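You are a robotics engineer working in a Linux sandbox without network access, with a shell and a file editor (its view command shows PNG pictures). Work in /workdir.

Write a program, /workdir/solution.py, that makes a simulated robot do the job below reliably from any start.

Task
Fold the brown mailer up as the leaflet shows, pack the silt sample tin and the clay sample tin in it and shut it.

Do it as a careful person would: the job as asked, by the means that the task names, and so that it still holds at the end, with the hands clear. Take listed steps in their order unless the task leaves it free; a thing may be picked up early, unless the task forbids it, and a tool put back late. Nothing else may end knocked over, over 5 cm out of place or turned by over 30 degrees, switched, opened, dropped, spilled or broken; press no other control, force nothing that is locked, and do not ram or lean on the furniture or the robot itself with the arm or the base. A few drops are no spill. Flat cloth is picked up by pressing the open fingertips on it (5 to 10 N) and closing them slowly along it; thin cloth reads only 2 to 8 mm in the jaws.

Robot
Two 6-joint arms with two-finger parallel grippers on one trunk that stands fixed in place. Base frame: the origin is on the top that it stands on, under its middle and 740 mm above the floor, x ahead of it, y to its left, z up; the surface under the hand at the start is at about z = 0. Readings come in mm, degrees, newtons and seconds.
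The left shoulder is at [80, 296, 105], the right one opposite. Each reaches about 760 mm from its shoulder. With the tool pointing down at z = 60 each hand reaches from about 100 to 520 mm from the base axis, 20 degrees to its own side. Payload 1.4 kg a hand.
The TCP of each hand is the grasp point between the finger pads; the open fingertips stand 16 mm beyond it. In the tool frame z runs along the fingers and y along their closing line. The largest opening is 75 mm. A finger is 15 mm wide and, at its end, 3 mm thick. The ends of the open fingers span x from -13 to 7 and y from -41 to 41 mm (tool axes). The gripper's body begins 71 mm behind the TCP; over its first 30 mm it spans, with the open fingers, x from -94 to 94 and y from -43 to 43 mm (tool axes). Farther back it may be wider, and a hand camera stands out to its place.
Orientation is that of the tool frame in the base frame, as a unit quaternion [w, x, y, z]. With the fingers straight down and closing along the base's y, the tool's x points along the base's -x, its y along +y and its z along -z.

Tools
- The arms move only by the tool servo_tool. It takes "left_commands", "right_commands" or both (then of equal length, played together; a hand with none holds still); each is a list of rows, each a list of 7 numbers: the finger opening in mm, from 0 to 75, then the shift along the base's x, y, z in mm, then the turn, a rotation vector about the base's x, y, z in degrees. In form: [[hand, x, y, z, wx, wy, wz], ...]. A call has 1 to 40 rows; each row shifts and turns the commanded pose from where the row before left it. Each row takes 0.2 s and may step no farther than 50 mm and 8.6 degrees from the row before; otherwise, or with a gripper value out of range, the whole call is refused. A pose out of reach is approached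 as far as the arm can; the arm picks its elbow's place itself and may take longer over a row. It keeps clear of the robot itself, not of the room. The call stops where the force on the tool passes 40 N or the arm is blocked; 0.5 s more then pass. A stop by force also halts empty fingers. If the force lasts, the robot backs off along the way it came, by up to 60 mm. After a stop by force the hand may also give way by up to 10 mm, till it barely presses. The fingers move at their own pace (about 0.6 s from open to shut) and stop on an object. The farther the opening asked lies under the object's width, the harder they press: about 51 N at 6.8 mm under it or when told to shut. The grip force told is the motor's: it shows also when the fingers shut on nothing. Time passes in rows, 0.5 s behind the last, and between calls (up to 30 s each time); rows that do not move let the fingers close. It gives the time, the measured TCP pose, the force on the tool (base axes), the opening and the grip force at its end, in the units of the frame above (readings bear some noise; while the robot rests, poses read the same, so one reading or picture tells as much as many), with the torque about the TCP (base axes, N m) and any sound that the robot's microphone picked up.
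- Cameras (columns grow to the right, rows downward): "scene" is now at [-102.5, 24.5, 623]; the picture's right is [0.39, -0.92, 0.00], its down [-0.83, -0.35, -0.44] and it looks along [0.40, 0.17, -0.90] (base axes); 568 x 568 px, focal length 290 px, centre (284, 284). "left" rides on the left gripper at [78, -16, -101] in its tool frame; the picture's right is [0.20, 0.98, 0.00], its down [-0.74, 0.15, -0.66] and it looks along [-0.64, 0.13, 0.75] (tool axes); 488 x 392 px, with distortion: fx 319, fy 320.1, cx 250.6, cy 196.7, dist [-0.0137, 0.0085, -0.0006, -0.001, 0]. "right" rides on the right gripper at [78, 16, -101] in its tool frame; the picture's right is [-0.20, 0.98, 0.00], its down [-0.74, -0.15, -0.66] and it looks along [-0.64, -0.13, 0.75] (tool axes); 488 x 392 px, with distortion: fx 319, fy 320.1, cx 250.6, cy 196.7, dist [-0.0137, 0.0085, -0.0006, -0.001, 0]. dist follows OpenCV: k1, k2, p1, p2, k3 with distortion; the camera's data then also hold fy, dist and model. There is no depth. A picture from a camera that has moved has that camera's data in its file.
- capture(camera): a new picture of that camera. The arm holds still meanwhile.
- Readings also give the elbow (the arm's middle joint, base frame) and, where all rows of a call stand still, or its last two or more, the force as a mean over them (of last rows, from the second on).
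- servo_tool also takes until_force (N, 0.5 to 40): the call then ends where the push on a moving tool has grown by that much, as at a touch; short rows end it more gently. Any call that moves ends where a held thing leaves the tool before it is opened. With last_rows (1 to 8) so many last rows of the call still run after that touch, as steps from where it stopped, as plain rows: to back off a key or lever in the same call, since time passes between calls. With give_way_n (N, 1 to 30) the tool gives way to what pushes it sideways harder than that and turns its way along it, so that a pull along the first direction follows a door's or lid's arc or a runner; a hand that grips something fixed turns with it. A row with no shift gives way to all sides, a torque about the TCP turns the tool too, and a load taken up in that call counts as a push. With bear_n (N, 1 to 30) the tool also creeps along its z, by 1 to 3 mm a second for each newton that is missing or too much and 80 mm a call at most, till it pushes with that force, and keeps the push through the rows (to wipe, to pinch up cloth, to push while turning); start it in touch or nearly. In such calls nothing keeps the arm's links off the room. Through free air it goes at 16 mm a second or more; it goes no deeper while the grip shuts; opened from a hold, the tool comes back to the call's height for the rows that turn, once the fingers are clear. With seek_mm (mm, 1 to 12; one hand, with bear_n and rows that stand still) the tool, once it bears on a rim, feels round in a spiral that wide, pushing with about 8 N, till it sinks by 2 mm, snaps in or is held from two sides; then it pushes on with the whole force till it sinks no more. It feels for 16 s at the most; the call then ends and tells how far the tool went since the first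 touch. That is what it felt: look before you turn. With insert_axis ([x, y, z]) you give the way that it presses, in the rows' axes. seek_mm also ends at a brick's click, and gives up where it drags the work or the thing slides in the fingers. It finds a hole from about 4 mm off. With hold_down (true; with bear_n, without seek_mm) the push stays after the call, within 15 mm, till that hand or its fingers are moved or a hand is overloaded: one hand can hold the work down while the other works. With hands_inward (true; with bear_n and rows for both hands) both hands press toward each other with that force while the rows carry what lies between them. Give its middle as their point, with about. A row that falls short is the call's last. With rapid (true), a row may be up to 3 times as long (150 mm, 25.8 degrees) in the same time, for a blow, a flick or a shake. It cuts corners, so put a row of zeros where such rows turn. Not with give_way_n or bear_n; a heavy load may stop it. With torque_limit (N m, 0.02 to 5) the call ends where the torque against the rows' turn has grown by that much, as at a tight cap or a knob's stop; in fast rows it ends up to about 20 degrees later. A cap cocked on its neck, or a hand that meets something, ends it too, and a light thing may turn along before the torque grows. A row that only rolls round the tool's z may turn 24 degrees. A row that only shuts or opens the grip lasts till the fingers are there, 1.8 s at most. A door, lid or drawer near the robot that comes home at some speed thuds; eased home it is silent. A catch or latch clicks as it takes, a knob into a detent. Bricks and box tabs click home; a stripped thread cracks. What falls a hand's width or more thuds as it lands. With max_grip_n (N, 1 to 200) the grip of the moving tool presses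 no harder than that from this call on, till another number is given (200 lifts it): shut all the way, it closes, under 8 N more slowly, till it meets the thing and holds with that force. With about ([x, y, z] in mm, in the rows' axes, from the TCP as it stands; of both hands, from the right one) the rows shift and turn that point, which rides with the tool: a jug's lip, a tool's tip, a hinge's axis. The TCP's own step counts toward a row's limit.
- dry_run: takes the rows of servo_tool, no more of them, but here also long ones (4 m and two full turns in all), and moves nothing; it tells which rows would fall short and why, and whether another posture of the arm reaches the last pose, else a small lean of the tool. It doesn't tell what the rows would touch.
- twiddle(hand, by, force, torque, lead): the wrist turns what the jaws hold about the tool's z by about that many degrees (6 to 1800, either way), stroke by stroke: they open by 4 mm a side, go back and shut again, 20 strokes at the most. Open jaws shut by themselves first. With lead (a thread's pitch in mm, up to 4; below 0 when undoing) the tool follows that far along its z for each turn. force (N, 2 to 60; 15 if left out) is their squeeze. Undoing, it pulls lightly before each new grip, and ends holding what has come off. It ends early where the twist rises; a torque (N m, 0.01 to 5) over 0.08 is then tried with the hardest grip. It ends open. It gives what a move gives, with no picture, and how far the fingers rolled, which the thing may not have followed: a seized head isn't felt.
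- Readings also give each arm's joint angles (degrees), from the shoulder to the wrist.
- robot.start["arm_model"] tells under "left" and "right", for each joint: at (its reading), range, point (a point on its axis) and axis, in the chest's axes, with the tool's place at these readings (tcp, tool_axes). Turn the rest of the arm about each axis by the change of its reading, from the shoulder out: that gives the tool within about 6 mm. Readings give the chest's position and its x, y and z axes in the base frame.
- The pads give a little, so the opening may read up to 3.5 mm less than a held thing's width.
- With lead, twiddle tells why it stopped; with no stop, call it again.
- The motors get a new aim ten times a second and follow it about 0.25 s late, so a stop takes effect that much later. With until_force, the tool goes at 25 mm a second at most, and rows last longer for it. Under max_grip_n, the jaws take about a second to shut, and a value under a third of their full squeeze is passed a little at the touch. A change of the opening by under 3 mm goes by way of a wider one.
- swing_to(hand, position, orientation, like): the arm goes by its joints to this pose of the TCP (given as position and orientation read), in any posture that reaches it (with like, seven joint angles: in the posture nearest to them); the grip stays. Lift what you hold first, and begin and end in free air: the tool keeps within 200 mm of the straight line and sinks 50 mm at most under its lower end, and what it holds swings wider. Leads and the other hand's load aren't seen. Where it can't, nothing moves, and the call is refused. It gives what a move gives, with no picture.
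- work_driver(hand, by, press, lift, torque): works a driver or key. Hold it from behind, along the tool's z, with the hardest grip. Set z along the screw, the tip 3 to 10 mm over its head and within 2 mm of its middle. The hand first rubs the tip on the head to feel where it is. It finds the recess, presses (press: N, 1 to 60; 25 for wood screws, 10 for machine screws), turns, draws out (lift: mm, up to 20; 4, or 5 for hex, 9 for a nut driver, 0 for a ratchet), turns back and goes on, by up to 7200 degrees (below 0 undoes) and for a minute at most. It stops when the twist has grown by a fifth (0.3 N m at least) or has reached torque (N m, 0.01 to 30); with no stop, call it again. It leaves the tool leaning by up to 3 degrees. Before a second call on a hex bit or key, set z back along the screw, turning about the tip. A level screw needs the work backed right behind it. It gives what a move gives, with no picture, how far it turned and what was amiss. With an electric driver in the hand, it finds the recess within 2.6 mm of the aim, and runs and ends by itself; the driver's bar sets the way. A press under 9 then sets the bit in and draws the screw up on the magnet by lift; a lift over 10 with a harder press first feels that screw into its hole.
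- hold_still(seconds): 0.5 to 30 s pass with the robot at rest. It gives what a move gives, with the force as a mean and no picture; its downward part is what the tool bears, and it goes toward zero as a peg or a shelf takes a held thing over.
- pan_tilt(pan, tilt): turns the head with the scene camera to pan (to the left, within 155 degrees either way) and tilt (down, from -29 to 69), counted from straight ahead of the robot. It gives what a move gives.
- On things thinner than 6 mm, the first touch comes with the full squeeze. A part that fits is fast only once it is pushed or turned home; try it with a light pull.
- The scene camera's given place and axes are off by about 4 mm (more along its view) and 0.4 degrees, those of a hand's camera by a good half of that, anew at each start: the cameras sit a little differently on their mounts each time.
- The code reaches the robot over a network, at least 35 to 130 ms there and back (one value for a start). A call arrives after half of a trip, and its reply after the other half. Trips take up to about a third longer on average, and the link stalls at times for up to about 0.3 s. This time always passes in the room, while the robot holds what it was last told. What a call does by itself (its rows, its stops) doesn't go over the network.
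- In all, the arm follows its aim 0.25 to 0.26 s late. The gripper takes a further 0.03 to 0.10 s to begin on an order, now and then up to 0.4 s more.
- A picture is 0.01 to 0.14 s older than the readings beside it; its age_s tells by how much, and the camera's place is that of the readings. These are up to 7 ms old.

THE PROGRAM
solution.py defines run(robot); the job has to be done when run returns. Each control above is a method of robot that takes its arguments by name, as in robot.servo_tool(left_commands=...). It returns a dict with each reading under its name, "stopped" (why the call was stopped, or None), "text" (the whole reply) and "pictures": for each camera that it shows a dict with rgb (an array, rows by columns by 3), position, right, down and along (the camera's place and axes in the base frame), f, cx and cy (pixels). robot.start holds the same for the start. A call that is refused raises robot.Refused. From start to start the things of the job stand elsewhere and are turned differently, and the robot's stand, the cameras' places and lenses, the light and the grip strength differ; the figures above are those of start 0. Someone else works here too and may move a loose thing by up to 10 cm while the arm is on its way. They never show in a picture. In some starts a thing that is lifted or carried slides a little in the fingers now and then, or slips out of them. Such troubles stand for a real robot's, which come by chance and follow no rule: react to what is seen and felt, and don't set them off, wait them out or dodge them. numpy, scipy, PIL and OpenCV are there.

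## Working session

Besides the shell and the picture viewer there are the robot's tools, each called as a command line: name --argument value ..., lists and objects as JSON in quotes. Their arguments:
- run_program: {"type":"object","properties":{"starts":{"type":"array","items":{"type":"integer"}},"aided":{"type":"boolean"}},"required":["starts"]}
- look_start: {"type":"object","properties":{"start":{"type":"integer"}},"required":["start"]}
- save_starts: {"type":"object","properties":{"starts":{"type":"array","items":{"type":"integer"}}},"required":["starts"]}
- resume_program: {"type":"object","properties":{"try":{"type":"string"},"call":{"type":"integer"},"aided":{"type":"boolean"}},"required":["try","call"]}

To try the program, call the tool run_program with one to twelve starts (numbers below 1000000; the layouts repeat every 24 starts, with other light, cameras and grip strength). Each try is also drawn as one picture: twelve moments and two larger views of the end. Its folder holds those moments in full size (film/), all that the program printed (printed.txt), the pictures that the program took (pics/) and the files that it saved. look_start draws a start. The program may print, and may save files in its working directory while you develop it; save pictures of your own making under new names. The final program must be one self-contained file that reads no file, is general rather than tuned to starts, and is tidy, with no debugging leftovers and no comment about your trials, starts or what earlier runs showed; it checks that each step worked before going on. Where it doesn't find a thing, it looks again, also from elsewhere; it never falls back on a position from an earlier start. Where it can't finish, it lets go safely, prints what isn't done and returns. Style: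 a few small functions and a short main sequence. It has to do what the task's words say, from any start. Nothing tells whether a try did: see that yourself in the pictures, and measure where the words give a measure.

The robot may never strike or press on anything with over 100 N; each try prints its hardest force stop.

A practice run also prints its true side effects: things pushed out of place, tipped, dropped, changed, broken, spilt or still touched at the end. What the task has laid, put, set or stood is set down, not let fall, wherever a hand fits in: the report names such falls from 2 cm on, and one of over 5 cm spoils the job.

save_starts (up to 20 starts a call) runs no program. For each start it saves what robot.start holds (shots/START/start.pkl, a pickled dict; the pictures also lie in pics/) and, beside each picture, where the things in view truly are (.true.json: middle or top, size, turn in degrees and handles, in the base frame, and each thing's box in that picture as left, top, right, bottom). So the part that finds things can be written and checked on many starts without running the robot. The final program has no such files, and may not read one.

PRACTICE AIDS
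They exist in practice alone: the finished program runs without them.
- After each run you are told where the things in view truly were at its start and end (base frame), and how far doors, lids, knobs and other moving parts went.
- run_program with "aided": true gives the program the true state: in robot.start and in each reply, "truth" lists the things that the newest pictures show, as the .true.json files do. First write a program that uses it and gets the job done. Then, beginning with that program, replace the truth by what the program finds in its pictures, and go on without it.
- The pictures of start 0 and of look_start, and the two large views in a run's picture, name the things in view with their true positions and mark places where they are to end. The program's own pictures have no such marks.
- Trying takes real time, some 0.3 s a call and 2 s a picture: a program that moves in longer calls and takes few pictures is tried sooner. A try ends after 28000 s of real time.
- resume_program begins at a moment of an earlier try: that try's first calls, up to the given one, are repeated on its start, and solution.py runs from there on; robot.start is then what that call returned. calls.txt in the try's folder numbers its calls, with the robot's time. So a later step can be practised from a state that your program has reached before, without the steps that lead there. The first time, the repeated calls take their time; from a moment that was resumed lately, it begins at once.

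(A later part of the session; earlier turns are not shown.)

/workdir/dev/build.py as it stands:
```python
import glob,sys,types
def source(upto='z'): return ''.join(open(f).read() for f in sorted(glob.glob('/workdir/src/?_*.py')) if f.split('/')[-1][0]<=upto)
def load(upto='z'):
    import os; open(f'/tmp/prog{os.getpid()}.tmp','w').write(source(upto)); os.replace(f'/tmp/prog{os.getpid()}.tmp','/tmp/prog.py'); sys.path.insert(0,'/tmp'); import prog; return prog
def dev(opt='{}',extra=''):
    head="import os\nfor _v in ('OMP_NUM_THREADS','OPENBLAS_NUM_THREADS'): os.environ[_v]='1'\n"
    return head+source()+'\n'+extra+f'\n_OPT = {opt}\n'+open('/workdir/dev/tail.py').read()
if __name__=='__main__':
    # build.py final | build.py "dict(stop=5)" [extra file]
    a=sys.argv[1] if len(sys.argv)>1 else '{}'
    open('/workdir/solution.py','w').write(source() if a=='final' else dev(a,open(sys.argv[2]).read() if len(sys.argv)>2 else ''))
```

```bash
cd /workdir; cat src/e_room.py src/d_rig.py
```

```text
# ---------------------------------------------------------------- moving about

# Room to keep from the arm's own body, the other arm, the mailer, the table, the tins, the leaflet and the walls.
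ROOM_IN_TRANSIT = vec(24, 18, 15, 20, 15, 25, 15)
HARDNESS = vec(2, 2, 1, 1, 1, 1, 2)
ROOM_AT_WORK = vec(6, 8, 3, 5, 8, 12, 3)
PARK, READY = vec(12, -15, 95, 72, 90, 0), vec(20, -28, 112, 70, 90, 0)
IS_FINGER = np.arange(len(BALL_LINK)) >= len(BALLS)
ELBOW_CORNERS = 38 * np.isin(BALL_RADIUS, (50, 42))  # how much farther than its balls the elbow may touch a wall
HEADROOM = 560
FAR = 999.


def ball_gaps(centres, others, radii):
    squares = (centres ** 2).sum(-1)[..., None] + (others ** 2).sum(-1)[..., None, :]
    return (np.sqrt(np.maximum(squares - 2 * centres @ np.swapaxes(others, -1, -2), 0)) - radii).min(-1)


def body_gaps(centres):
    inner = BALL_LINK <= 1
    near = np.minimum(ball_gaps(centres, centres[..., inner, :], BALL_RADIUS[inner]), ball_gaps(centres, PLATES, 44))
    return np.minimum(np.where(BALL_LINK >= 3, near, FAR), ball_gaps(centres, STAND[:, :3], STAND[:, 3]))


def outwards(hand, points):
    """How far the points are to the hand's side, and half ahead of it."""
    return points @ heading(SIDE[hand] * vec(90, 45)).T


def cheapest_path(nodes, intrusion, tests):
    """From the first posture to the second; legs are tested as they come into question. Also its worst intrusion."""
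    lengths = (np.abs(nodes[:, None] - nodes) * [8, 8, 6, 4, 4, 3]).max(2)
    costs, tested = lengths + 60, np.full(lengths.shape, np.nan)
    while True:
        spent = np.isfinite(tested).sum() > tests
        before, path = dijkstra(costs + spent * 1e6 * np.isnan(tested), indices=0, return_predecessors=True)[1], [1]
        while path[0]:
            path.insert(0, before[path[0]])
        untested = [(a, b) for a, b in zip(path, path[1:]) if np.isnan(tested[a, b])]
        if not untested:
            return tested[path[:-1], path[1:]].max(), nodes[path]
        for a, b in untested:
            tested[a, b] = intrusion(np.linspace(nodes[a], nodes[b], int(lengths[a, b] / 16) + 3)).max()
            costs[a, b] += 150 * tested[a, b]


class Job:
    """What is known of the things on the table, and the motions that keep clear of them."""

    def __init__(self, robot):
        self.rig = Rig(robot)
        self.mailer = self.leaflet = self.leaflet_home = self.table = None
        self.tins = []
        self.span = dict.fromkeys(SIDE, (497, 535))  # how far to each side, and half ahead of it, there is surely no wall
        self.sightings, self.lies, self.barred = [], [], []
        self.clicks_before = {}
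        self.random = np.random.default_rng(0)

    def gaps(self, hand, q, opening, alone=False):
        """The centres of the arm's balls, and how far each ball is from each kind of obstacle.

        Alone, the other arm counts as parked and the mailer as flat."""
        other = OTHER[hand], PARK if alone else self.rig.q(OTHER[hand]), self.rig.gap[OTHER[hand]]
        read, true = ball_centres(hand, q, opening), self.rig.centres(hand, q, opening)
        gaps = np.full((*true.shape[:-1], 7), FAR)
        gaps[..., 0] = np.minimum(body_gaps(read), body_gaps(true) + 5)
        gaps[..., 1] = np.minimum(ball_gaps(read, ball_centres(*other), BALL_RADIUS),
                                  ball_gaps(true, self.rig.centres(*other), BALL_RADIUS) + 5)
        if self.mailer and not alone:
            gaps[..., 2] = self.mailer.distance(true)
        gaps[..., 3] = true[..., 2]
        if self.tins:
            gaps[..., 4] = ball_gaps(true, np.array(self.tins) + Z * 8, TIN_RADIUS + 2)
        if self.leaflet:
            gaps[..., 5] = leaflet_distance(self.leaflet, true)
        gaps[..., 6] = np.minimum((self.span[hand] - outwards(hand, true)).min(-1) - ELBOW_CORNERS, HEADROOM - true[..., 2])
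        gaps[..., BALL_LINK == 0, :] = FAR
        return true, gaps - BALL_RADIUS[:, None]

    def ease(self, hand, tips, axes, opening=0, alone=False):
        """How much room the arm has to spare at these places; the fingers may touch what they work on."""
        q = self.rig.posture_for(hand, tips, axes)
        ease = 3 * spare(q) - 6
        reached = ease > 0
        if reached.any():
            gaps = self.gaps(hand, q[reached], opening, alone)[1] - ROOM_AT_WORK
            gaps[:, IS_FINGER, 2:5] = FAR
            ease[reached] = np.minimum(ease[reached], gaps.min((1, 2)))
        return ease

    def best_of(self, options, alone=False):
        """Of options (hand, cost, equally many waypoints), the hand and waypoints with most room; None if none fits."""
        scored = []
        for hand in {option[0] for option in options}:
            own = [option for option in options if option[0] == hand]
            tips, axes = (np.array([[getattr(way, part) for way in ways] for *_, ways in own]) for part in ('tip', 'axes'))
            ease = self.ease(hand, tips, axes, own[0][2][0].gap, alone).min(1)
            scored += [(min(room, 25) - cost, hand, ways) for room, (_, cost, ways) in zip(ease, own) if room > 0]
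        return max(scored, key=lambda s: s[0])[1:] if scored else None

    def vias(self, hand, start, goal, count):
        """Postures through which the arm might get round things."""
        vias = []
        for q in (start, goal):
            tool = tool_frame(hand, q)
            shifts = (Z * 45, Z * 100, tool.R[:, 2] * -60, *heading(np.arange(0, 360, 60)) * 90 + Z * 30)
            vias += [posture(hand, tool.p + shift, tool.R) for shift in shifts]
            vias += [np.r_[READY[:4], q[4:]]]
        for along in (0, .5, 1):
            q = start + along * (goal - start)
            vias += [q + (READY - q) * [0, back, back, back, 0, 0] for back in (.3, .6, 1)]
        q = start + self.random.uniform(-.5, 1.5, (count, 1)).clip(0, 1) * (goal - start)
        far = self.random.random((count, 1)) ** 2
        q += (READY - q) * far * self.random.random((count, 6))
        vias = np.r_[vias, q + self.random.normal(size=(count, 6)) * [18, 12, 12, 20, 20, 30] * (.3 + far)]
        limit = np.maximum(np.abs(tool_frame(hand, np.array([start, goal])).p).max(0) + 20, (400, 400, 380))
        return vias[(spare(vias) > 4) & (np.abs(tool_frame(hand, vias).p) < limit).all(1)]

    def route(self, hand, goal, opening, blocked):
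        """The postures of a short way to the goal that keeps clear of everything, and of the blocked postures."""
        start = self.rig.q(hand)
        end_centres, end_gaps = self.gaps(hand, np.array([start, goal]), opening)

        def intrusion(q):
            centres, gaps = self.gaps(hand, q, opening)
            away = norm(centres[:, None] - end_centres)[..., None]
            wanted = np.minimum(ROOM_IN_TRANSIT, (end_gaps - 1.5 + .15 * away).min(1))
            return np.max([((wanted - gaps) * HARDNESS).max((1, 2)), 5 * (min(4, spare(start), spare(goal)) - spare(q)),
                           *(16 - np.abs(q - other).max(1) for other in blocked)], 0).clip(0)
        worst, path = FAR, np.array([start, goal])
        for count in (40, 80, 160, 240, 320):
            near = self.random.choice(path, count // 2) + self.random.normal(0, 6, (count // 2, 6))
            vias = np.r_[path[1:-1], near, self.vias(hand, start, goal, count)]
            found = cheapest_path(np.r_[[start, goal], vias[intrusion(vias) < 3]], intrusion, 3 * count)
            worst, path = min((worst, path), found, key=lambda f: f[0])
            if worst < 3:
                break
        return path if worst < 12 else None

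    def travel(self, hand, goal, gap=None):
        gap = self.rig.gap[hand] if gap is None else gap
        opening, blocked = max(gap, self.rig.opening(hand)), []
        while spare(goal) > -2 and len(blocked) < 4:
            path = self.route(hand, goal, opening, blocked)
            if path is None:
                break
            rows = joint_rows(hand, path, gap, lambda q: self.gaps(hand, q, opening)[1][..., HARDNESS > 1].min((1, 2)) < 26)
            blocked.append(self.rig.first_blocked(hand, rows))
            if blocked[-1] is None:
                return self.rig.play({hand: rows})
        raise NoWay(f'no free way is found for the {hand} arm')

    def reach(self, hand, way):
        self.travel(hand, self.rig.posture_for(hand, way.tip, way.axes), way.gap)

    def park(self, *hands):
        for hand in hands:
            places = np.array([PARK, READY, READY + [-15, -12, 10, 0, 0, 0]])
            room = np.minimum(self.gaps(hand, places, 75)[1].min((1, 2)), 40)
            goal = places[room.argmax()]
            if np.abs(goal - self.rig.q(hand)).max() > 1:
                self.travel(hand, goal)
            self.rig.realign(hand)

    def picture(self, camera):
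        return self.rig.picture(camera, self.leaflet)[0]

    def look(self, **angles):
        """Finds where the mailer is now, and which of the given angles each named panel is at."""
        picture = self.picture('scene')

        def fitted(mailer):
            for name, tried in angles.items():
                mailer = search_angle(picture, mailer, name, tried)
            free = {'x': 10, 'y': 10, 'yaw': 5, **({'back': 4} if mailer['back'] > 10 else {})}
            return fit_outline(picture, mailer, free, (6, 4, 3, 2))
        mailer, _, share = fitted(self.mailer)
        if share < .7:
            other, _, other_share = fitted(search_pose(picture, self.mailer, 150, range(-40, 41, 5)))
            if other_share > share + .15 and agreement(picture, other)[0] > agreement(picture, mailer)[0]:
                mailer, share = other, other_share
        if share < .5:
            raise Trouble('the mailer is not made out')
        self.mailer = mailer if 'back' in angles else mailer.but({'back': self.mailer['back']})
        return share

    def placed(self, hand, ways):
        """The right hand's waypoints in the mailer's frame, made this hand's in the base frame."""
        return [way.of(hand).placed(self.mailer.frame) for way in ways]

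    def approach(self, hand, way):
        """Reaches a waypoint in the mailer's frame, and goes after the mailer if it is then seen elsewhere."""
        for _ in range(4):
            aimed, = self.placed(hand, [way])
            self.reach(hand, aimed)
            self.look()
            if norm(self.placed(hand, [way])[0].tip - aimed.tip) < 6:
                return
        raise Trouble('the mailer is not seen to stay in one place')

    def stroke(self, hand, ways, shift=0, **options):
        self.rig.follow(hand, [way.moved(shift) for way in self.placed(hand, ways)], **options)

    def lift(self, hand, height=45):
        here = self.rig.here(hand)
        self.rig.follow(hand, [here.moved(Z * 5, step=15), here.moved(Z * height, step=25)])

    def let_go(self, hand, gap=40):
        here = self.rig.here(hand)
        self.rig.follow(hand, [replace(here, step=15), replace(here, gap=gap, stay=.4),
                               here.moved(Z * 40 - here.axes[:, 2] * 30, gap=gap, step=15)])


# ---------------------------------------------------------------- the robot

@dataclass
class Way:
    """A waypoint: the place between the fingertips, the tool's axes, the opening, the force to push with,
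    the length of the steps that lead there and the seconds to stay."""
    tip: np.ndarray
    axes: np.ndarray
    gap: float = 0
    push: tuple = (0, 0, 0)
    step: float = 6
    stay: float = 0

    def placed(self, frame):
        return replace(self, tip=frame.out(self.tip), axes=frame.R @ self.axes, push=frame.R @ self.push)

    def moved(self, shift, **changes):
        return replace(self, tip=self.tip + shift, **changes)

    def of(self, hand):
        """The right hand's waypoint, mirrored if it is for the left."""
        if hand == 'right':
            return self
        flip = np.diag([-1., 1, 1])
        return replace(self, tip=flip @ self.tip, axes=flip @ self.axes * [1, -1, 1], push=flip @ self.push)


def between(start, end, gap, step):
    """Rows (frame, opening) that lead straight from one frame to another."""
    turn = to_rotvec(end.R @ start.R.T)
    count = max(1, int(np.ceil(max(norm(end.p - start.p) / step, norm(turn) / 7))))
    return [(Frame(start.p + (end.p - start.p) * k, from_rotvec(turn * k) @ start.R), gap)
            for k in np.arange(1, count + 1) / count]


def steps_from(last, rows):
    """Rows (frame, opening) as the shifts and turns that the robot takes."""
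    frames = [last] + [frame for frame, _ in rows]
    return [np.r_[gap, b.p - a.p, to_rotvec(b.R @ a.R.T)].tolist() for a, (b, gap) in zip(frames, rows)]


def joint_rows(hand, postures, gap, is_tight):
    """Rows that lead by the joints from the first of these postures through the others, at half speed where it is tight."""
    rows = []
    for start, end in zip(postures, postures[1:]):
        for count in range(1, 200):
            tool = tool_frame(hand, np.linspace(start, end, count + 1))
            turns = to_rotvec(tool.R[1:] @ tool.R[:-1].transpose(0, 2, 1))
            if norm(np.diff(tool.p, axis=0)).max() < 38 and norm(turns).max() < 8.2:
                break
        q = np.linspace(start, end, 2 * count + 1)[1:]
        tool = tool_frame(hand, q[is_tight(q) | (np.arange(len(q)) % 2 == 1)])
        rows += rows[-1:] + [(Frame(p, R), gap) for p, R in zip(tool.p, tool.R)]
    return rows


class Rig:
    """The robot as it truly stands and moves. Postures are joint angles as they are commanded and read."""

    def __init__(self, robot):
        self.robot, self.reading = robot, robot.start
        self.errors = {'left': ARM_ERROR_MEAN, 'right': ARM_ERROR_MEAN, 'scene': np.zeros(6)}
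        self.sent = {hand: self.read(hand) for hand in SIDE}
        self.gap = dict.fromkeys(SIDE, 75.)
        self.lenses = {hand: Picture(robot.start['pictures'][hand]) for hand in SIDE}
        self.mounts = {hand: self.read(hand).inverse() @ self.lenses[hand].camera for hand in SIDE}
        self.astray = set(SIDE)  # hands whose command is known only from a reading
        self.touches = []  # hand, its reading and the true height of its fingertips
        self.clicks = 0

    def call(self, name, **arguments):
        reply = getattr(self.robot, name)(**arguments)
        if 'clock' in reply:
            self.reading = reply
        self.clicks += reply['text'].count('click')
        return reply

    def read(self, hand):
        return Frame(vec(*self.reading[f'{hand}_position']),
                     Rotation.from_quat(np.roll(self.reading[f'{hand}_orientation'], -1)).as_matrix())

    def opening(self, hand):
        return self.reading[f'{hand}_finger_gap']

    def q(self, hand):
        return posture(hand, self.sent[hand].p, self.sent[hand].R)

    def here(self, hand):
        """The waypoint at which the hand truly is."""
        tool = true_tool(hand, self.read(hand), self.errors[hand])
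        return Way(tool.out(TIP), tool.R, self.gap[hand])

    def centres(self, hand, q, gap):
        errors = self.errors[hand]
        return stand_error(hand, errors).out(ball_centres(hand, q + joint_errors(hand, q, errors), gap))

    def posture_for(self, hand, tip, axes):
        stand = stand_error(hand, self.errors[hand])
        q = true = posture(hand, stand.into(tip - axes @ TIP), stand.R.T @ axes)
        for _ in range(2):
            q = true - joint_errors(hand, q, self.errors[hand])
        return q

    def command(self, hand, way):
        """The frame to send, which lies beyond the waypoint by as much as the joints give under the push."""
        q = self.posture_for(hand, way.tip, way.axes)
        if spare(q) < -2:
            raise Trouble(f'the {hand} hand cannot reach there')
        points, R, axes = chain(hand, q)
        torques = np.cross(axes, points[6] + R[5] @ TIP - points[:6]) @ way.push / 1000
        return tool_frame(hand, q + np.degrees(torques / STIFFNESS))

    def force(self, hand):
        """What the fingertips push with."""
        return -vec(*self.reading[f'{hand}_wrist_force'])

    def play(self, rows, **options):
        """Sends rows (frame, opening) by hand; a hand with fewer stays at its last. False if a touch ended them."""
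        while any(rows.values()):
            count = min(40, max(map(len, rows.values())))
            meant = {hand: (rows.get(hand, []) + (rows.get(hand) or [(self.sent[hand], self.gap[hand])])[-1:] * count)
                     for hand in SIDE}
            commands = {f'{hand}_commands': steps_from(self.sent[hand], meant[hand][:count]) for hand in rows}
            for hand in rows:
                self.sent[hand], self.gap[hand] = meant[hand][count - 1]
            reply = self.call('servo_tool', **commands, **options)
            stop = reply['stopped']
            if not stop and 'as far as the arm can' not in reply['text']:
                rows = {hand: part[count:] for hand, part in rows.items() if part[count:]}
                continue
            for hand in SIDE if stop else rows:
                self.sent[hand] = self.read(hand)
                self.astray.add(hand)
            if stop and 'held thing' in stop:
                done = int(re.search(r'row (\d+)', stop)[1])
                rows = {hand: between(self.sent[hand], *meant[hand][done - 1], 10) + rows.get(hand, [])[done:]
                        for hand in SIDE}
            elif stop and options:
                return False
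            else:
                raise Trouble(stop or 'an arm fell short')
        return True

    def follow(self, hand, ways, **options):
        rows, last = [], self.sent[hand]
        for way in ways:
            frame = self.command(hand, way)
            rows += between(last, frame, way.gap, way.step)
            last = frame
            if way.stay < 2:
                rows += rows[-1:] * round(way.stay / .2)
            else:
                self.play({hand: rows})
                self.call('hold_still', seconds=way.stay)
                rows = []
        return self.play({hand: rows}, **options)

    def first_blocked(self, hand, rows):
        """The posture of the first row that the robot says it would not get to; None if it gets to all."""
        rows = rows[::-(len(rows) // 40 + 1)][::-1]
        text = self.call('dry_run', **{f'{hand}_commands': steps_from(self.sent[hand], rows)})['text']
        for row in re.findall(r'\(row (\d+)', text):
            frame, _ = rows[int(row) - 1]
            return posture(hand, frame.p, frame.R)

    def realign(self, hand):
        """In free air: makes the command known again."""
        if hand in self.astray:
            frame = self.sent[hand]
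            self.call('swing_to', hand=hand, position=frame.p.tolist(), like=self.reading[f'{hand}_joint angles'],
                      orientation=np.roll(Rotation.from_matrix(frame.R).as_quat(), 1).tolist())
            self.astray.remove(hand)

    def land(self, hand, way):
        """Feels for the surface at the waypoint and learns from its height. Gives the shift that takes the waypoint onto it."""
        way = replace(way, push=(0, 0, 0))
        above = way.moved(Z * 17, step=15)
        self.follow(hand, [above])
        drift = (above.tip - self.here(hand).tip) * [.7, .7, 0]
        along, idle = way.axes[:, 2], self.force(hand)
        for height in (11, 6, 1.5, -3, -6, -9, -12):
            self.follow(hand, [way.moved(drift + (Z if height > 0 else -along) * height, step=3)])
            push = (self.force(hand) - idle) @ along
            if push > (7 if height > 0 else 4):
                surface = way.tip[2] - .05 * push
                high = self.here(hand).tip[2] - surface
                self.touches.append((hand, self.read(hand), surface))
                self.errors[hand] = self.errors[hand] - high / 2 * ARM_HEIGHT_ERROR
                return drift + Z * high / 2
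            if height > 5:
                idle = self.force(hand)
        self.follow(hand, [way.moved(Z * 45, step=15)])
        raise NoWay('no surface is felt under the fingertips')

    def pin(self, hand, way):
        """Presses the fingertips on the card with the waypoint's force."""
        way = way.moved(self.land(hand, way))
        for _ in range(5):
            self.follow(hand, [way])
            missing = self.force(hand)[2] - way.push[2]
            if missing < 3:
                return
            way = replace(way, tip=np.r_[self.here(hand).tip[:2], way.tip[2] - missing / 4])

    def picture(self, camera, leaflet=None, data=None):
        """A picture with the camera's true frame, and the frame that was read."""
        picture = Picture(data or self.call('capture', camera=camera)['pictures'][camera])
        read = picture.camera
        picture.camera = true_camera(camera, read, camera in SIDE and self.read(camera), self.errors)
        arms = [np.c_[self.centres(hand, posture(hand, self.read(hand).p, self.read(hand).R), self.opening(hand)),
                      BALL_RADIUS * 1.1 + 4] for hand in SIDE]
        picture.hide(np.concatenate([*arms, STAND]), leaflet)
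        return picture, read
```

```bash
cd /workdir/dev; python3 build.py "dict(tries=3,stop=11,resume='087_start88 087_start85')"
```

```text
(no output)
```

resume_program --try "087_start88" --call 435 --aided true

```text
start 88: the program ran to its end; ended at 909 s after 86 calls; force stops 0; side effects: none; picture: runs/090_start88/film.png
truly, at the start (base frame, mm): brown mailer middle [120.0, 101.0, 2.0], turned -95.0 degrees; silt sample tin middle [156.0, 460.0, 12.0], turned -62.0 degrees; brown mailer inside top [124.0, 101.0, 3.0], turned -95.0 degrees; clay sample tin middle [58.0, -170.0, 12.0], turned 152.0 degrees; brown mailer left lid wing middle [290.0, 184.0, 2.0], turned to 0.0 degrees (shut 90.0, open 0.0); brown mailer left back ear middle [209.0, 202.0, 2.0], turned to 0.0 degrees (shut 90.0, open 0.0); brown mailer tuck flap middle [357.0, 81.0, 2.0], turned to -0.0 degrees (shut 90.0, open 0.0); mailer leaflet middle [519.0, 67.0, 133.0], turned -86.0 degrees; brown mailer lid middle [281.0, 87.0, 2.0], turned to -0.0 degrees (shut 90.0, open 0.0); brown mailer left inner wall middle [135.0, 277.0, 2.0], turned to 0.0 degrees (shut 90.0, open 0.0); brown mailer left wall top middle [132.0, 247.0, 2.0], turned to 0.0 degrees (shut 90.0, open 0.0); brown mailer left outer wall middle [130.0, 217.0, 2.0], turned to -0.0 degrees (shut 90.0, open 0.0); brown mailer back wall middle [201.0, 94.0, 2.0], turned to -0.0 degrees (shut 90.0, open 0.0); brown mailer right lid wing middle [274.0, -9.0, 2.0], turned to 0.0 degrees (shut 90.0, open 0.0); brown mailer right back ear middle [191.0, -14.0, 2.0], turned to 0.0 degrees (shut 90.0, open 0.0); brown mailer left front ear middle [49.0, 216.0, 2.0], turned to -0.0 degrees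 (shut 90.0, open 0.0)
truly, at the end (base frame, mm): brown mailer middle [235.0, -38.0, 2.0], turned -87.0 degrees; brown mailer inside top [239.0, -38.0, 3.0], turned -87.0 degrees; clay sample tin middle [227.0, -406.0, 12.0], turned 152.0 degrees; brown mailer right lid wing middle [300.0, -132.0, 110.0], turned to -5.3 degrees (shut 90.0, open 0.0); brown mailer tuck flap middle [296.0, -35.0, 185.0], turned to 0.1 degrees (shut 90.0, open 0.0); brown mailer left lid wing middle [289.0, 61.0, 110.0], turned to 0.2 degrees (shut 90.0, open 0.0); brown mailer right inner wall middle [243.0, -215.0, 2.0], turned to 0.0 degrees (shut 90.0, open 0.0); brown mailer right back ear middle [271.0, -121.0, 29.0], turned to 92.1 degrees (shut 90.0, open 0.0); brown mailer right wall top middle [242.0, -185.0, 2.0], turned to -0.0 degrees (shut 90.0, open 0.0); brown mailer lid middle [294.0, -35.0, 109.0], turned to 0.6 degrees (shut 90.0, open 0.0); brown mailer right outer wall middle [240.0, -154.0, 2.0], turned to 0.4 degrees (shut 90.0, open 0.0); brown mailer right front ear middle [209.0, -124.0, 27.0], turned to 90.3 degrees (shut 90.0, open 0.0); brown mailer left inner wall middle [227.0, 139.0, 2.0], turned to 0.7 degrees (shut 90.0, open 0.0); brown mailer left wall top middle [229.0, 109.0, 2.0], turned to -0.8 degrees (shut 90.0, open 0.0); brown mailer left outer wall middle [230.0, 78.0, 2.0], turned to 0.5 degrees (shut 90.0, open 0.0); brown mailer back wall middle [290.0, -36.0, 29.0], turned to 87.3 degrees (shut 90.0, open 0.0)
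truly, parts that move: brown mailer left lid wing turns from 90 (shut) to 0 (open) degrees: 0 at the start, 0 to 0.3 on the way, 0.2 at the end; brown mailer left back ear turns from 90 (shut) to 0 (open) degrees: 0 at the start, -13 to 154.7 on the way, 91.9 at the end; brown mailer tuck flap turns from 90 (shut) to 0 (open) degrees: -0 at the start, -0 to 0.1 on the way, 0.1 at the end; brown mailer lid turns from 90 (shut) to 0 (open) degrees: -0 at the start, -1.3 to 1.4 on the way, 0.6 at the end; brown mailer left inner wall turns from 90 (shut) to 0 (open) degrees: 0 at the start, 0 to 0.9 on the way, 0.7 at the end; brown mailer left wall top turns from 90 (shut) to 0 (open) degrees: 0 at the start, -0.9 to 0 on the way, -0.8 at the end; brown mailer left outer wall turns from 90 (shut) to 0 (open) degrees: -0 at the start, -0 to 0.5 on the way, 0.5 at the end; brown mailer back wall turns from 90 (shut) to 0 (open) degrees: -0 at the start, -0 to 90.2 on the way, 87.3 at the end
resumed 087_start88 9 0.75
ALL OK 908.8 front=91 back=87 lfea=92 lbea=92 rfea=90 rbea=92 rwi=-5 @235,-38,-87
```

```bash
cd /workdir; cut -c1-220 runs/090_start88/trace.txt | head -120
```

```text
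435 == 9 folding the right ears
438   look 0.95 err [-8.  -0.6  0. ] back 89  approach<take_hold<fold_ears<persist
439  stroke take_hold<fold_ears<persist l [-42.  -53.3  26.7] F[-0.9 -0.2 -5. ] g2.4 front=90 back=88 lfea=-41 lbea=-13 rfea=-41 rbea=-13 rwi=32 @176,10,-90
440  stroke carry<fold_ears<persist l [-44.4 -53.9  25.9] F[ -2.8  -1.3 -11.3] g2.4 front=90 back=87 lfea=-41 lbea=-13 rfea=-41 rbea=-13 rwi=32 @192,30,-92
441   look 0.95 err [-7.6 -0.6  0.3] back 89  carry<fold_ears<persist
444   look 0.95 err [-7.8 -0.8  0.4] back 89  approach<play_stroke<push_ear<fold_ears<
445  stroke play_stroke<push_ear<fold_ears r [87.3 27.7 28.1] F[-0.4 -1.4  0.4] g0.0 front=90 back=82 lfea=-41 lbea=-13 rfea=-41 rbea=88 rwi=32 @192,30,-92
446  stroke push_ear<fold_ears<persist r [120.5  40.6  54.2] F[1.  0.2 1.7] g0.0 front=90 back=82 lfea=-41 lbea=-13 rfea=-41 rbea=46 rwi=32 @192,30,-92
446  ear front=90 back=82 lfea=-41 lbea=-13 rfea=-41 rbea=46 rwi=32 @192,30,-92
449  stroke carry<fold_ears<persist l [-42.3 -56.9  25.5] F[ -1.1   1.9 -13.6] g2.4 front=91 back=82 lfea=-41 lbea=-13 rfea=-41 rbea=46 rwi=32 @230,35,-92
450   look 0.96 err [-8.5 -0.5  0.2] back 89  carry<fold_ears<persist
453   look 0.95 err [-8.4 -0.6  0.1] back 89  approach<play_stroke<push_ear<fold_ears<
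455  stroke play_stroke<push_ear<fold_ears r [55.2 47.6 35.4] F[-2.1  0.9 -0.2] g0.0 front=91 back=68 lfea=-41 lbea=-13 rfea=-41 rbea=155 rwi=32 @230,35,-92
456  stroke push_ear<fold_ears<persist r [106.8  28.8  62.6] F[0.6 0.2 0.7] g0.0 front=91 back=68 lfea=-41 lbea=-13 rfea=-41 rbea=92 rwi=32 @230,35,-92
456  ear front=91 back=68 lfea=-41 lbea=-13 rfea=-41 rbea=92 rwi=32 @230,35,-92
459   look 0.99 err [-8.1 -0.   0.7] back 74  approach<play_stroke<push_ear<fold_ears<
461  stroke play_stroke<push_ear<fold_ears r [ 56.9 -31.2  37.6] F[0.5 0.6 0. ] g0.0 front=91 back=68 lfea=-41 lbea=-13 rfea=-41 rbea=92 rwi=32 @230,35,-92
462  stroke push_ear<fold_ears<persist r [108.8 -20.   63.5] F[0.1 0.2 1.9] g0.0 front=91 back=68 lfea=-41 lbea=-13 rfea=-41 rbea=92 rwi=32 @230,35,-92
462  ear front=91 back=68 lfea=-41 lbea=-13 rfea=-41 rbea=92 rwi=32 @230,35,-92
463   look 1.00 err [-8.1 -1.2  0.4] back 74  straighten<fold_ears<persist
466   look 1.00 err [-8.3 -0.3  0.3] back 74  approach<play_stroke<straighten<fold_ear
467  stroke play_stroke<straighten<fold_ea r [162.3  93.6 207.9] F[0.7 0.6 2.2] g0.0 front=91 back=88 lfea=-41 lbea=-13 rfea=-41 rbea=92 rwi=32 @230,35,-92
468   look 0.99 err [-8.4 -0.4  0.3] back 90  straighten<fold_ears<persist
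471   look 0.99 err [-8.3 -0.6  0.2] back 90  approach<play_stroke<fold_ears<persist
474  stroke play_stroke<fold_ears<persist r [138.8  61.1 163.2] F[-1.1  1.4  1.7] g24.1 front=91 back=88 lfea=-41 lbea=-13 rfea=-41 rbea=92 rwi=-5 @232,36,-91
480   look 0.99 err [-8.5 -0.4  0.4] back 90 {'right back ear': 92} check<fold_ears<persist
481   look 0.99 err [-8.5 -0.4  0.3] back 90 {'right front ear': 90} check<fold_ears<persist
481 == done 9 clock 816 cpu 3 front=91 back=87 lfea=-41 lbea=-13 rfea=-41 rbea=92 rwi=-5 @232,36,-91
481 == 10 folding the left ears
484   look 0.97 err [-8.4  0.2  0.4] back 90  approach<take_hold<fold_ears<persist
485  stroke take_hold<fold_ears<persist r [ 42.1 -53.6  33.1] F[-2.   2.5 -1.7] g2.6 front=91 back=87 lfea=-41 lbea=-13 rfea=-41 rbea=92 rwi=-5 @231,36,-91
486  stroke carry<fold_ears<persist r [ 45.5 -51.8  30.9] F[ -1.5  -0.4 -11.8] g2.6 front=90 back=87 lfea=-41 lbea=-13 rfea=-41 rbea=92 rwi=-5 @195,-31,-88
487   look 0.94 err [-8.   0.8 -0.3] back 90  carry<fold_ears<persist
490   look 0.94 err [-7.9  0.5 -0.3] back 90  approach<play_stroke<push_ear<fold_ears<
491  stroke play_stroke<push_ear<fold_ears l [-86.9  25.5  23.5] F[-0.8 -2.1  1.1] g0.0 front=91 back=81 lfea=-41 lbea=92 rfea=-41 rbea=92 rwi=-5 @195,-31,-88
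492  stroke push_ear<fold_ears<persist l [-122.6   36.6   48.2] F[-1.   0.   0.8] g0.0 front=90 back=82 lfea=-41 lbea=48 rfea=-41 rbea=92 rwi=-5 @195,-31,-88
492  ear front=90 back=82 lfea=-41 lbea=48 rfea=-41 rbea=92 rwi=-5 @195,-31,-88
495  stroke carry<fold_ears<persist r [ 44.1 -53.4  31.4] F[  2.8  -0.6 -12.1] g2.6 front=91 back=82 lfea=-41 lbea=48 rfea=-41 rbea=92 rwi=-5 @234,-37,-88
496   look 0.97 err [-7.8  0.3  0.4] back 90  carry<fold_ears<persist
499   look 0.98 err [-7.9  0.3  0.5] back 90  approach<play_stroke<push_ear<fold_ears<
501  stroke play_stroke<push_ear<fold_ears l [-56.8  44.   28.7] F[ 0.2  0.2 -0.3] g0.0 front=91 back=70 lfea=-41 lbea=154 rfea=-41 rbea=92 rwi=-5 @234,-37,-88
502  stroke push_ear<fold_ears<persist l [-105.9   25.6   57.2] F[-0.2 -0.3  1.1] g0.0 front=90 back=71 lfea=-41 lbea=92 rfea=-41 rbea=92 rwi=-5 @234,-37,-88
502  ear front=90 back=71 lfea=-41 lbea=92 rfea=-41 rbea=92 rwi=-5 @234,-37,-88
505   look 1.00 err [-7.7 -0.2  0.1] back 74  approach<play_stroke<push_ear<fold_ears<
507  stroke play_stroke<push_ear<fold_ears l [-61.1 -34.   30.4] F[1.3 1.3 0.7] g0.0 front=90 back=71 lfea=-41 lbea=92 rfea=-41 rbea=92 rwi=-5 @234,-37,-88
508  stroke push_ear<fold_ears<persist l [-109.1  -22.3   57.8] F[1.1 0.3 0.9] g0.0 front=90 back=71 lfea=-41 lbea=92 rfea=-41 rbea=92 rwi=-5 @234,-37,-88
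508  ear front=90 back=71 lfea=-41 lbea=92 rfea=-41 rbea=92 rwi=-5 @234,-37,-88
509   look 1.00 err [-7.6  0.4  0.3] back 74  straighten<fold_ears<persist
512   look 1.00 err [-8.   0.1  0.3] back 74  approach<play_stroke<straighten<fold_ear
513  stroke play_stroke<straighten<fold_ea l [-162.    93.4  202.5] F[-0.1 -2.3 -1.6] g0.0 front=90 back=88 lfea=92 lbea=92 rfea=-41 rbea=92 rwi=-5 @234,-37,-88
514   look 0.99 err [-7.9  0.5  0.4] back 88  straighten<fold_ears<persist
520   look 1.00 err [-8.3 -0.5 -0.4] back 88 {'left back ear': 92} check<fold_ears<persist
521   look 0.99 err [-8.4 -0.4 -0.5] back 88 {'left front ear': 90} check<fold_ears<persist
521 == done 10 clock 909 cpu 3 front=91 back=87 lfea=92 lbea=92 rfea=90 rbea=92 rwi=-5 @235,-38,-87
```

```bash
cd /workdir; cat src/f_blank.py
```

```text
# ---------------------------------------------------------------- getting to know the place

CELL = 10
GROUND = np.stack(np.meshgrid(np.arange(-400, 801, CELL), np.arange(-800, 801, CELL), [0.], indexing='ij'), -1)[:, :, 0]


def on_ground(layer, points, coarse=1):
    cells = np.rint((points[..., :2] - GROUND[0, 0, :2]) / (CELL * coarse)).astype(int)
    return layer[np.clip(cells[..., 0], 0, layer.shape[0] - 1), np.clip(cells[..., 1], 0, layer.shape[1] - 1)]


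def table_map(picture, mailer):
    """How far each cell of the ground is inside the table: the smooth, bright surface round the blank."""
    pixels = picture.project(GROUND)
    light = np.log(picture.sample(cv2.medianBlur(picture.rgb.sum(2), 5), pixels) + .01)
    apart = mailer.distance(GROUND)
    seen = (picture.sample(picture.clear, pixels) > .5) & (apart > 12)
    near = seen & (apart < 50)
    smooth = cv2.morphologyEx(light, cv2.MORPH_GRADIENT, np.ones((2, 2))) < .07
    alike = seen & smooth & (np.abs(light - np.median(light[near]) + .05) < .4)
    patches = cv2.connectedComponents(alike.astype(np.uint8), connectivity=4)[1]
    table = np.isin(patches, patches[near & alike]) | (apart < 5)
    nearest = distance_transform_edt(~(seen | table), return_distances=False, return_indices=True)
    table = cv2.morphologyEx(table[tuple(nearest)].astype(np.uint8), cv2.MORPH_CLOSE, np.ones((13, 13)))
    return CELL * distance_transform_edt(cv2.medianBlur(table, 11))


def widen_span(job, places):
    """Where things lie far out on the table, there is room beyond them."""
    for hand in SIDE:
        job.span[hand] = np.max([job.span[hand], *(outwards(hand, place) * (2, 3) - (300, 765) for place in places)], 0)


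def note_tins(job, picture):
    """Takes the tins that the picture shows in place of the nearest known ones, and gives them."""
    seen = find_tins(picture)
    apart = [(min([FAR] + [norm(foot - other) for other in seen]), foot) for foot in job.tins]
    job.tins = (seen + [foot for distance, foot in sorted(apart, key=lambda a: -a[0]) if distance > 45])[:2]
    widen_span(job, seen)
    return seen


def survey(job):
    """Finds the leaflet, the blank and the table with the head's camera. The head turns little, as a shelf may be behind it."""
    rig = job.rig
    first = rig.robot.start['pictures']['scene']
    job.leaflet = find_leaflet([rig.picture('scene', None, first)[0]])
    note_tins(job, rig.picture('scene', job.leaflet, first)[0])
    job.park(*SIDE)
    pictures, found = [], []
    for pan in (-30, 30, 0):
        rig.call('pan_tilt', pan=pan, tilt=64)
        picture = rig.picture('scene')[0]
        mailer = search_pose(picture, Mailer({'x': 150}), 450, range(0, 360, 6))
        mailer, edges, share = fit_outline(picture, mailer, {'x': 20, 'y': 20, 'yaw': 10}, (6, 4, 3, 2))
        pictures.append(picture)
        found += [(len(edges.pixels), mailer)] if share > .5 else []
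    if not found:
        raise Trouble('the blank is not seen')
    job.mailer = max(found, key=lambda f: f[0])[1]
    job.leaflet = find_leaflet(pictures, job.mailer) or job.leaflet
    for picture in pictures:
        picture.hide(STAND, job.leaflet)
        note_tins(job, picture)
    job.table = table_map(pictures[-1], job.mailer)
    widen_span(job, job.mailer.frame.out(EDGE_POINT))


def viewpoints(job, hand, targets, distances):
    """Postures, with ample room round the hand, in which its camera looks at the targets; and the camera's frames."""
    count, mount = len(targets), job.rig.mounts[hand]
    R = (rot(Z, job.random.uniform(0, 360, count)) @ rot(Y, job.random.uniform(130, 180, count))
         @ rot(Z, job.random.uniform(0, 360, count)))
    eyes = targets - R[..., 2] * job.random.uniform(*distances, (count, 1))
    axes = R @ mount.R.T
    q = job.rig.posture_for(hand, eyes + axes @ (TIP - mount.p), axes)
    good = np.flatnonzero((spare(q) > 8) & (np.abs(q[:, 4] - 90) < 60))
    gaps = job.gaps(hand, q[good], job.rig.gap[hand])[1]
    good = good[((gaps - ROOM_IN_TRANSIT).min(1) > [16, 15, 35, 35, 25, 25, 10]).all(1)]
    return q[good], [Frame(eyes[k], R[k]) for k in good]


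def spread_views(job, hand, count):
    """Postures that show much of the blank's outline and are as unlike each other and earlier ones as can be."""
    for samples, distances in ((2500, (200, 330)), (10000, (250, 400)), (30000, (300, 480))):
        targets = job.mailer.frame.out(job.random.uniform((-70, -30, 0), (70, 140, 0), (samples, 3)))
        q, cameras = viewpoints(job, hand, targets, distances)
        if len(q) > 40:
            break
    lens, outline = job.rig.lenses[hand], job.mailer.place(EDGE_POINT, EDGE_PANEL)[::9]
    size = np.array(lens.clear.shape[::-1])
    shown = np.array([(np.abs(lens.project(outline, camera) / size - .5) < .48).all(1).mean() for camera in cameras])
    q = q[shown > min(.55, np.percentile(shown, 60))]
    used = [posture(hand, s.tool_read.p, s.tool_read.R) for s in job.sightings if s.camera == hand] or [PARK]
    chosen = []
    for _ in range(count):
        chosen.append(q[norm((q[:, None] - np.array(used + chosen)) * [1.5, 1.5, 1.5, 1, 1, .6]).min(1).argmax()])
    tour = [job.rig.q(hand)]
    while chosen:
        tour.append(chosen.pop(int(np.abs(np.array(chosen) - tour[-1]).max(1).argmin())))
    return tour[1:]


def sighting(job, camera):
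    picture, read = job.rig.picture(camera, job.leaflet)
    edges = blank_edges(picture, job.mailer)
    return [Sighting(camera, picture, read, camera in SIDE and job.rig.read(camera), edges, len(job.lies))] if edges else []


def touch_blank(job, hand):
    spots = job.mailer.frame.out(np.array([(0, v, CARD) for v in range(-70, 221, 40)] + [(u, 0, CARD) for u in (-170, 170)]))
    found = job.best_of([(hand, abs(norm(spot - arm_base(hand)) - 230) / 10,
                          [Way(spot + Z * z, aim(0, 0, roll)) for z in (45, 0)]) for spot in spots for roll in range(0, 360, 30)],
                        alone=True)
    if found:
        with suppress(NoWay):
            job.reach(hand, found[1][0])
            job.rig.land(hand, found[1][1])
            job.lift(hand)
        job.park(hand)


def refit(job):
    job.rig.errors, job.lies = calibrate(job.sightings, job.lies, job.rig.touches)
    job.mailer = job.lies[-1]
    job.look()


def learn_errors(job, views=7):
    """Works out how far the arms and cameras are from their readings by looking at the flat blank from many postures
    and by touching it."""
    for hand in SIDE:
        for _ in range(3):
            job.look()
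            lie, seen = job.mailer, sighting(job, 'scene')
            for q in spread_views(job, hand, views):
                with suppress(NoWay):
                    job.travel(hand, q)
                    seen += sighting(job, hand)
            job.park(hand)
            job.look()
            if len(seen) > views - 2 and norm(job.mailer.frame.p - lie.frame.p) < 3:
                break
        else:
            raise Trouble(f'the {hand} camera does not make out the blank')
        job.sightings += seen
        job.lies.append(lie)
    refit(job)
    for hand in SIDE:
        touch_blank(job, hand)
    refit(job)


# ---------------------------------------------------------------- the tins

GRIP_HEIGHT = 6


def holds_tin(job, hand):
    return job.rig.gap[hand] == 0 and job.rig.opening(hand) > 35


def search_tins(job, *likely):
    """Looks with the head's camera and then, till both tins are known, with the hands' at the likely spots and all round."""
    note_tins(job, job.picture('scene'))
    around = [vec(x, y * s, 0) for x, y in ((60, 130), (130, 470), (300, 200), (340, 440), (480, 480)) for s in (1, -1)]
    for spot in (*likely, *around):
        if len(job.tins) == 2:
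            return
        hand = 'left' if spot[1] > 0 else 'right'
        job.park(OTHER[hand])
        q, _ = viewpoints(job, hand, np.tile(spot, (1500, 1)), (230, 300))
        for goal in q[np.argsort(np.abs(q - job.rig.q(hand)).max(1))[:3]]:
            with suppress(NoWay):
                job.travel(hand, goal)
                note_tins(job, job.picture(hand))
                break
    if len(job.tins) < 2:
        raise Trouble('a sample tin is not seen')


def grip_options(hand, foot, leans=()):
    """Ways to grip a tin that stands here, from straight above or with these leans."""
    turned = [(0, aim(0, 0, roll)) for roll in range(0, 360, 10)]
    turned += [(lean, aim(azimuth, lean, roll)) for lean in leans for azimuth in range(0, 360, 10) for roll in (0, 180)]
    grips = [(lean, Way(foot + Z * GRIP_HEIGHT, axes, 75)) for lean, axes in turned]
    return [(hand, 2 * lean, [grip.moved(grip.axes[:, 2] * -60), grip]) for lean, grip in grips]


def pick_up(job, hand, ways):
    """Grips the tin at the last waypoint and lifts it off the table. False if it is elsewhere or does not stay in the fingers."""
    rig, foot = job.rig, ways[-1].tip * [1, 1, 0]
    job.park(OTHER[hand])
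    job.reach(hand, ways[0])
    job.tins = [other for other in job.tins if norm(other - foot) > 1]
    shift = min((seen - foot for seen in note_tins(job, job.picture(hand))), key=norm, default=X * FAR)
    if norm(shift) > 12:
        if len(job.tins) < 2:
            search_tins(job, foot)
        return False
    above, grip = (way.moved(shift, step=15) for way in ways)
    rig.follow(hand, [above.moved(grip.axes[:, 2] * 25)])
    if rig.follow(hand, [grip], until_force=22):
        rig.follow(hand, [replace(grip, gap=0, stay=.8), grip.moved(Z * 25, gap=0, step=12)])
        if holds_tin(job, hand):
            job.tins = [other for other in job.tins if norm(other - foot) > 20]
            return True
    rig.follow(hand, [above])
    return False


def set_down(job, hand, down, gap):
    """Lowers the held tin to the waypoint, or till it stands, and opens the fingers."""
    rig = job.rig
    rig.follow(hand, [down.moved(Z * 18, gap=0, step=20)])
    if not rig.follow(hand, [replace(down, gap=0, step=4)], until_force=20):
        down = rig.here(hand)
    rig.follow(hand, [replace(down, gap=0, stay=.2), replace(down, gap=gap, stay=.8),
                      down.moved(down.axes[:, 2] * -70, gap=gap, step=20)])


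def rest_options(job, hand, grip):
    """Ways to set down a tin, held so, out of the way and within easy reach."""
    options = []
    for foot in (vec(x, y * SIDE[hand], 0) for x in (140, 180, 215, 290) for y in (375, 400, 440, 480)):
        if job.mailer.distance(foot) > 70 and all(norm(foot - other) > 105 for other in job.tins):
            sure = on_ground(job.table, foot) > 50
            cost = norm(foot - vec(215, 400 * SIDE[hand], 0)) / 20 if sure else norm(foot - arm_base(hand))
            for turn in range(0, 360, 15):
                down = Way(foot + Z * GRIP_HEIGHT, rot(Z, turn) @ grip.axes, 75)
                options.append((hand, cost + abs(wrap(turn)) / 60, [down.moved(Z * 25), down]))
    return options


def move_aside(job, foot):
    """Makes one try at standing the tin beside an arm."""
    for hand in sorted(SIDE, key=lambda h: norm(foot - arm_base(h))):
        taking = job.best_of(grip_options(hand, foot, (10, 20, 35)))
        leaving = taking and job.best_of(rest_options(job, hand, taking[1][-1]))
        if leaving:
            break
    else:
        raise Trouble('a sample tin cannot be moved aside')
    if pick_up(job, *taking):
        above, down = leaving[1]
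        job.reach(hand, replace(above, gap=0))
        if holds_tin(job, hand):
            set_down(job, hand, down, 75)
            job.tins.append(down.tip * [1, 1, 0])
        job.park(hand)


def clear_table(job):
    """Finds both tins and moves those that stand where the mailer is to be folded."""
    for _ in range(12):
        search_tins(job)
        foot = min(job.tins, key=lambda foot: abs(foot[1]))
        if abs(foot[1]) > 350:
            return job.park(*SIDE)
        move_aside(job, foot)
    raise Trouble('a sample tin does not stay in the fingers')


# ---------------------------------------------------------------- the leaflet

WORK_MIDDLE = vec(250, 0, 0)


def leaflet_grips(frames):
    """Ways to grip a side edge of the leaflet where it stands in each of these frames."""
    options = []
    for hand, end, height, tilt, roll in product(SIDE, (-1, 1), (190, 225, 260), (0, 15), (0, 180)):
        axes = SHEET.R @ rot(Z, end * tilt) @ rot(Y, -90 * end) @ rot(Z, 90 + roll)
        grip = Way(SHEET.out(vec(188 * end, height, -1)), axes, 56, step=12)
        options.append((hand, 0, [way.placed(frame) for frame in frames for way in (grip.moved(axes[:, 2] * -60), grip)]))
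    return options


def slide_leaflet(job, goal):
    """Takes the leaflet by a side edge and slides it to the goal."""
    rig = job.rig
    for _ in range(4):
        job.park(*SIDE)
        leaflet = find_leaflet([rig.picture('scene')[0]], job.mailer) or job.leaflet
        job.leaflet = None
        found = job.best_of(leaflet_grips((leaflet, goal)))
        job.leaflet = leaflet
        if norm(leaflet.p - goal.p) < 20:
            return
        if not found:
            break
        hand, (before, grip, after, there) = found
        job.reach(hand, before)
        rig.follow(hand, [grip, replace(grip, gap=0, stay=1)])
        if .8 < rig.opening(hand) < 8:
            rig.follow(hand, [replace(there, gap=0, step=8, stay=.4)])
            job.leaflet, grip, before = goal, there, after
        rig.follow(hand, [replace(grip, stay=.8), before])
    raise Trouble('the leaflet does not slide')


def make_room(job):
    """Slides the leaflet along its length if it stands where the mailer is to be folded."""
    if job.leaflet and leaflet_distance(job.leaflet, WORK_MIDDLE) < 120:
        home = job.leaflet_home = job.leaflet_home or job.leaflet
        slid = (Frame(home.out(X * length), home.R) for length in sorted(range(-500, 501, 10), key=abs))
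        slide_leaflet(job, next(frame for frame in slid if leaflet_distance(frame, WORK_MIDDLE) > 195))


# ---------------------------------------------------------------- sliding the flat blank

FRICTION_MIDDLE, FRICTION_RADIUS = vec(0, 51.5, 0), 132
PUSH_LEAN, PUSH_RUN_UP, PUSH_LAG = 18, 13, 5


def push_table():
    """Every push on an edge, in the blank's frame: the fingertip's path, and the blank's shift and turn along it."""
    right = [(202, -24, 180), (202, 0, 180), (202, 24, 180), (178, 49.3, -90), (178, -49.3, 90), (160, 50, -90),
             (160, -50, 90), (133, 77, 180), (133, -77, 180), (114, 143, 146), (120, 169, 180), (102, 194, -114),
             (30, 262, -90), (30, -108.5, 90), (68, -108.5, 90)]
    paths, shifts, turns = [], [], []
    for u, v, inward in right + [(-u, v, 180 - inward) for u, v, inward in right] + [(0, 262, -90)]:
        for slant in (-10, 0, 10):
            point, force = vec(u, v, 0), heading(inward + slant)
            spin = np.cross(point - FRICTION_MIDDLE, force)[2] / FRICTION_RADIUS ** 2
            speed = norm(force + spin * np.cross(Z, point - FRICTION_MIDDLE))
            for length in (14, 22, 32, 45, 65, 90, 115, 145):
                travel = np.linspace(0, length, 7) / speed
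                turn = np.degrees(spin * travel)
                shift = rot(Z, turn / 2) @ (force - spin * np.cross(Z, FRICTION_MIDDLE))
                shift *= (travel * np.sinc(turn / 360))[:, None]
                path = shift + rot(Z, turn) @ (point + PUSH_LAG * heading(inward))
                paths.append(np.r_[[point - PUSH_RUN_UP * heading(inward)], path])
                shifts.append(shift)
                turns.append(turn)
    return np.array(paths), np.array(shifts), np.array(turns)


PUSH_PATH, PUSH_SHIFT, PUSH_TURN = push_table()
PUSH_COST = 1 + norm(PUSH_PATH[:, -1] - PUSH_PATH[:, 1]) / 60


def push_axes(azimuth, roll):
    """The fingers trail, so that the arm's give lifts them rather than digs them in."""
    return aim(azimuth, PUSH_LEAN, roll) @ rot(Y, -14)


def reach_map(job):
    """For cells of the ground and twelve directions, one bit for each hand and roll that can push there."""
    cells = GROUND[::3, ::3]
    bits = np.zeros((*cells.shape[:2], 12), int)
    for first, hand in zip((0, 12), SIDE):
        near = (np.abs(norm(cells - arm_base(hand)) - 360) < 235) & (cells[..., 0] > -130) & (cells[..., 0] < 520)
        for direction, roll in np.ndindex(12, 12):
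            free = job.ease(hand, cells[near], push_axes(30 * direction, 30 * roll), alone=True) > 8
            bits[near, direction] |= free << (first + roll)
    return bits


def plan_push(job, bits, goal, slack, inside):
    """The first of the fewest and shortest pushes found that bring the blank to the goal (x, y, yaw); None if none are.

    A beam search, in which the blank's middle stays so far inside the table."""
    outline = EDGE_POINT[::12]
    room = np.min([norm(GROUND - foot) - TIN_RADIUS for foot in job.tins]
                  + [leaflet_distance(job.leaflet, GROUND) if job.leaflet else GROUND[..., 2] + FAR], 0)
    least = min(15, on_ground(room, job.mailer.frame.out(outline)).min() - 3)
    poses, costs, firsts, visited, best = job.mailer.pose[None], np.zeros(1), None, set(), (FAR, None)
    for _ in range(14):
        R, places = rot(Z, poses[:, 2]), poses * [1, 1, 0]
        paths = PUSH_PATH[:, [0, 4, 7]] @ np.swapaxes(R, 1, 2)[:, None] + places[:, None, None]
        shared = np.bitwise_and.reduce(on_ground(bits, paths, 3), axis=2)
        direction = np.rint(bearing(paths[:, :, 2] - paths[:, :, 0]) / 30).astype(int)[..., None] + [-1, 0, 1]
        able = np.take_along_axis(shared, direction % 12, 2).any(2) & (on_ground(job.table, paths) > 20).all(2)
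        able &= (on_ground(room, paths) > 15).all(2)
        if firsts is None:
            able[:, job.barred] = False
        parent, push = np.nonzero(able)
        after = places[parent] + apply(R[parent], PUSH_SHIFT[push, -1]) + (poses[parent, 2] + PUSH_TURN[push, -1])[:, None] * Z
        middle = after * [1, 1, 0] + rot(Z, after[:, 2]) @ FRICTION_MIDDLE
        miss = np.abs(pose_misses(after, goal) / slack).max(1)
        away = norm(middle - np.r_[goal[:2], 0] - rot(Z, goal[2]) @ FRICTION_MIDDLE) / 35
        costs, firsts = costs[parent] + PUSH_COST[push], push if firsts is None else firsts[parent]
        totals = costs + np.where(miss < .7, 2 * miss, 2 + away + np.abs(wrap(after[:, 2] - goal[2])) / 10)
        order = np.flatnonzero((totals < best[0]) & (on_ground(job.table, middle) >= inside))
        order = order[np.argsort(totals[order])[:6000]]
        stages = rot(Z, poses[parent[order], 2:] + PUSH_TURN[push[order]][:, 2::2])
        swept = (outline @ np.swapaxes(stages, 2, 3) + places[parent[order], None, None]
                 + (PUSH_SHIFT[push[order]][:, 2::2] @ np.swapaxes(R[parent[order]], 1, 2))[:, :, None])
        kept = []
        for k in order[on_ground(room, swept).min((1, 2)) >= least]:
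            key = tuple(np.rint(after[k] / [20, 20, 8]))
            if miss[k] < .7:
                best = min(best, (totals[k], firsts[k]))
            elif key not in visited and len(kept) < 250:
                visited.add(key)
                kept.append(k)
        if not kept:
            break
        poses, costs, firsts = after[kept], costs[kept], firsts[kept]
    return best[1]


def push_blank(job, push):
    """Makes one of the table's pushes. False if no hand can, or there is no table to start from."""
    path, frame = PUSH_PATH[push], job.mailer.frame
    along = heading(bearing(path[-1] - path[1]))
    options = [(hand, abs(turn) / 5, [Way(tip, push_axes(bearing(along) + turn, roll)).placed(frame)
                                      for tip in (path[0] + Z * 45, path[0], path[4], path[-1], path[-1] + Z * 45)])
               for hand in SIDE for turn in range(-45, 46, 15) for roll in range(0, 360, 15)]
    found = job.best_of(options, alone=True)
    if not found:
        return False
    hand, (above, start, *_) = found
    job.park(OTHER[hand])
    try:
        job.reach(hand, above)
        job.look()
        if norm(job.mailer.frame.out(path[0]) - start.tip) > 5:
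            return True
        shift = job.rig.land(hand, start)
    except NoWay:
        return False
    job.rig.follow(hand, [replace(start, tip=frame.out(tip) + shift - Z * min(5, 1 + 2 * k), step=5,
                                  push=frame.R @ along * 3 - Z * 2) for k, tip in enumerate(path[1:])])
    job.lift(hand)
    x, y, _ = frame.out(PUSH_SHIFT[push, -1])
    job.mailer = job.mailer.at((x, y, wrap(job.mailer['yaw'] + PUSH_TURN[push, -1])))
    job.look()
    return True


def lay_blank(job, leeway=1):
    """Slides the blank, push by push on its edges, to where both hands can work on it."""
    room = leaflet_distance(job.leaflet, np.array([(330, 70, 0), (330, -150, 0)])).min() if job.leaflet else FAR
    depth = np.clip(room - 50, 16, 30)
    goal, slack, bits = (87 + depth / 2, 4, -94.5), vec(depth / 2, 15, 5), None
    for count in range(40):
        if job.mailer.is_near(goal, max(leeway, .6 + count / 25) * slack):
            return job.park(*SIDE)
        bits = reach_map(job) if bits is None else bits
        plans = (plan_push(job, bits, goal, slack, inside) for inside in (120, 85, 50))
        push = next((push for push in plans if push is not None), None)
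        if push is None:
            raise Trouble('no way is found to slide the blank into place')
        job.barred += [other for other, path in enumerate(PUSH_PATH)
                       if norm(path[0] - PUSH_PATH[push, 0]) < 1 and norm(path[-1] - PUSH_PATH[push, -1]) < 25]
        if push_blank(job, push):
            job.barred = []
    raise Trouble('the blank does not slide into place')
```

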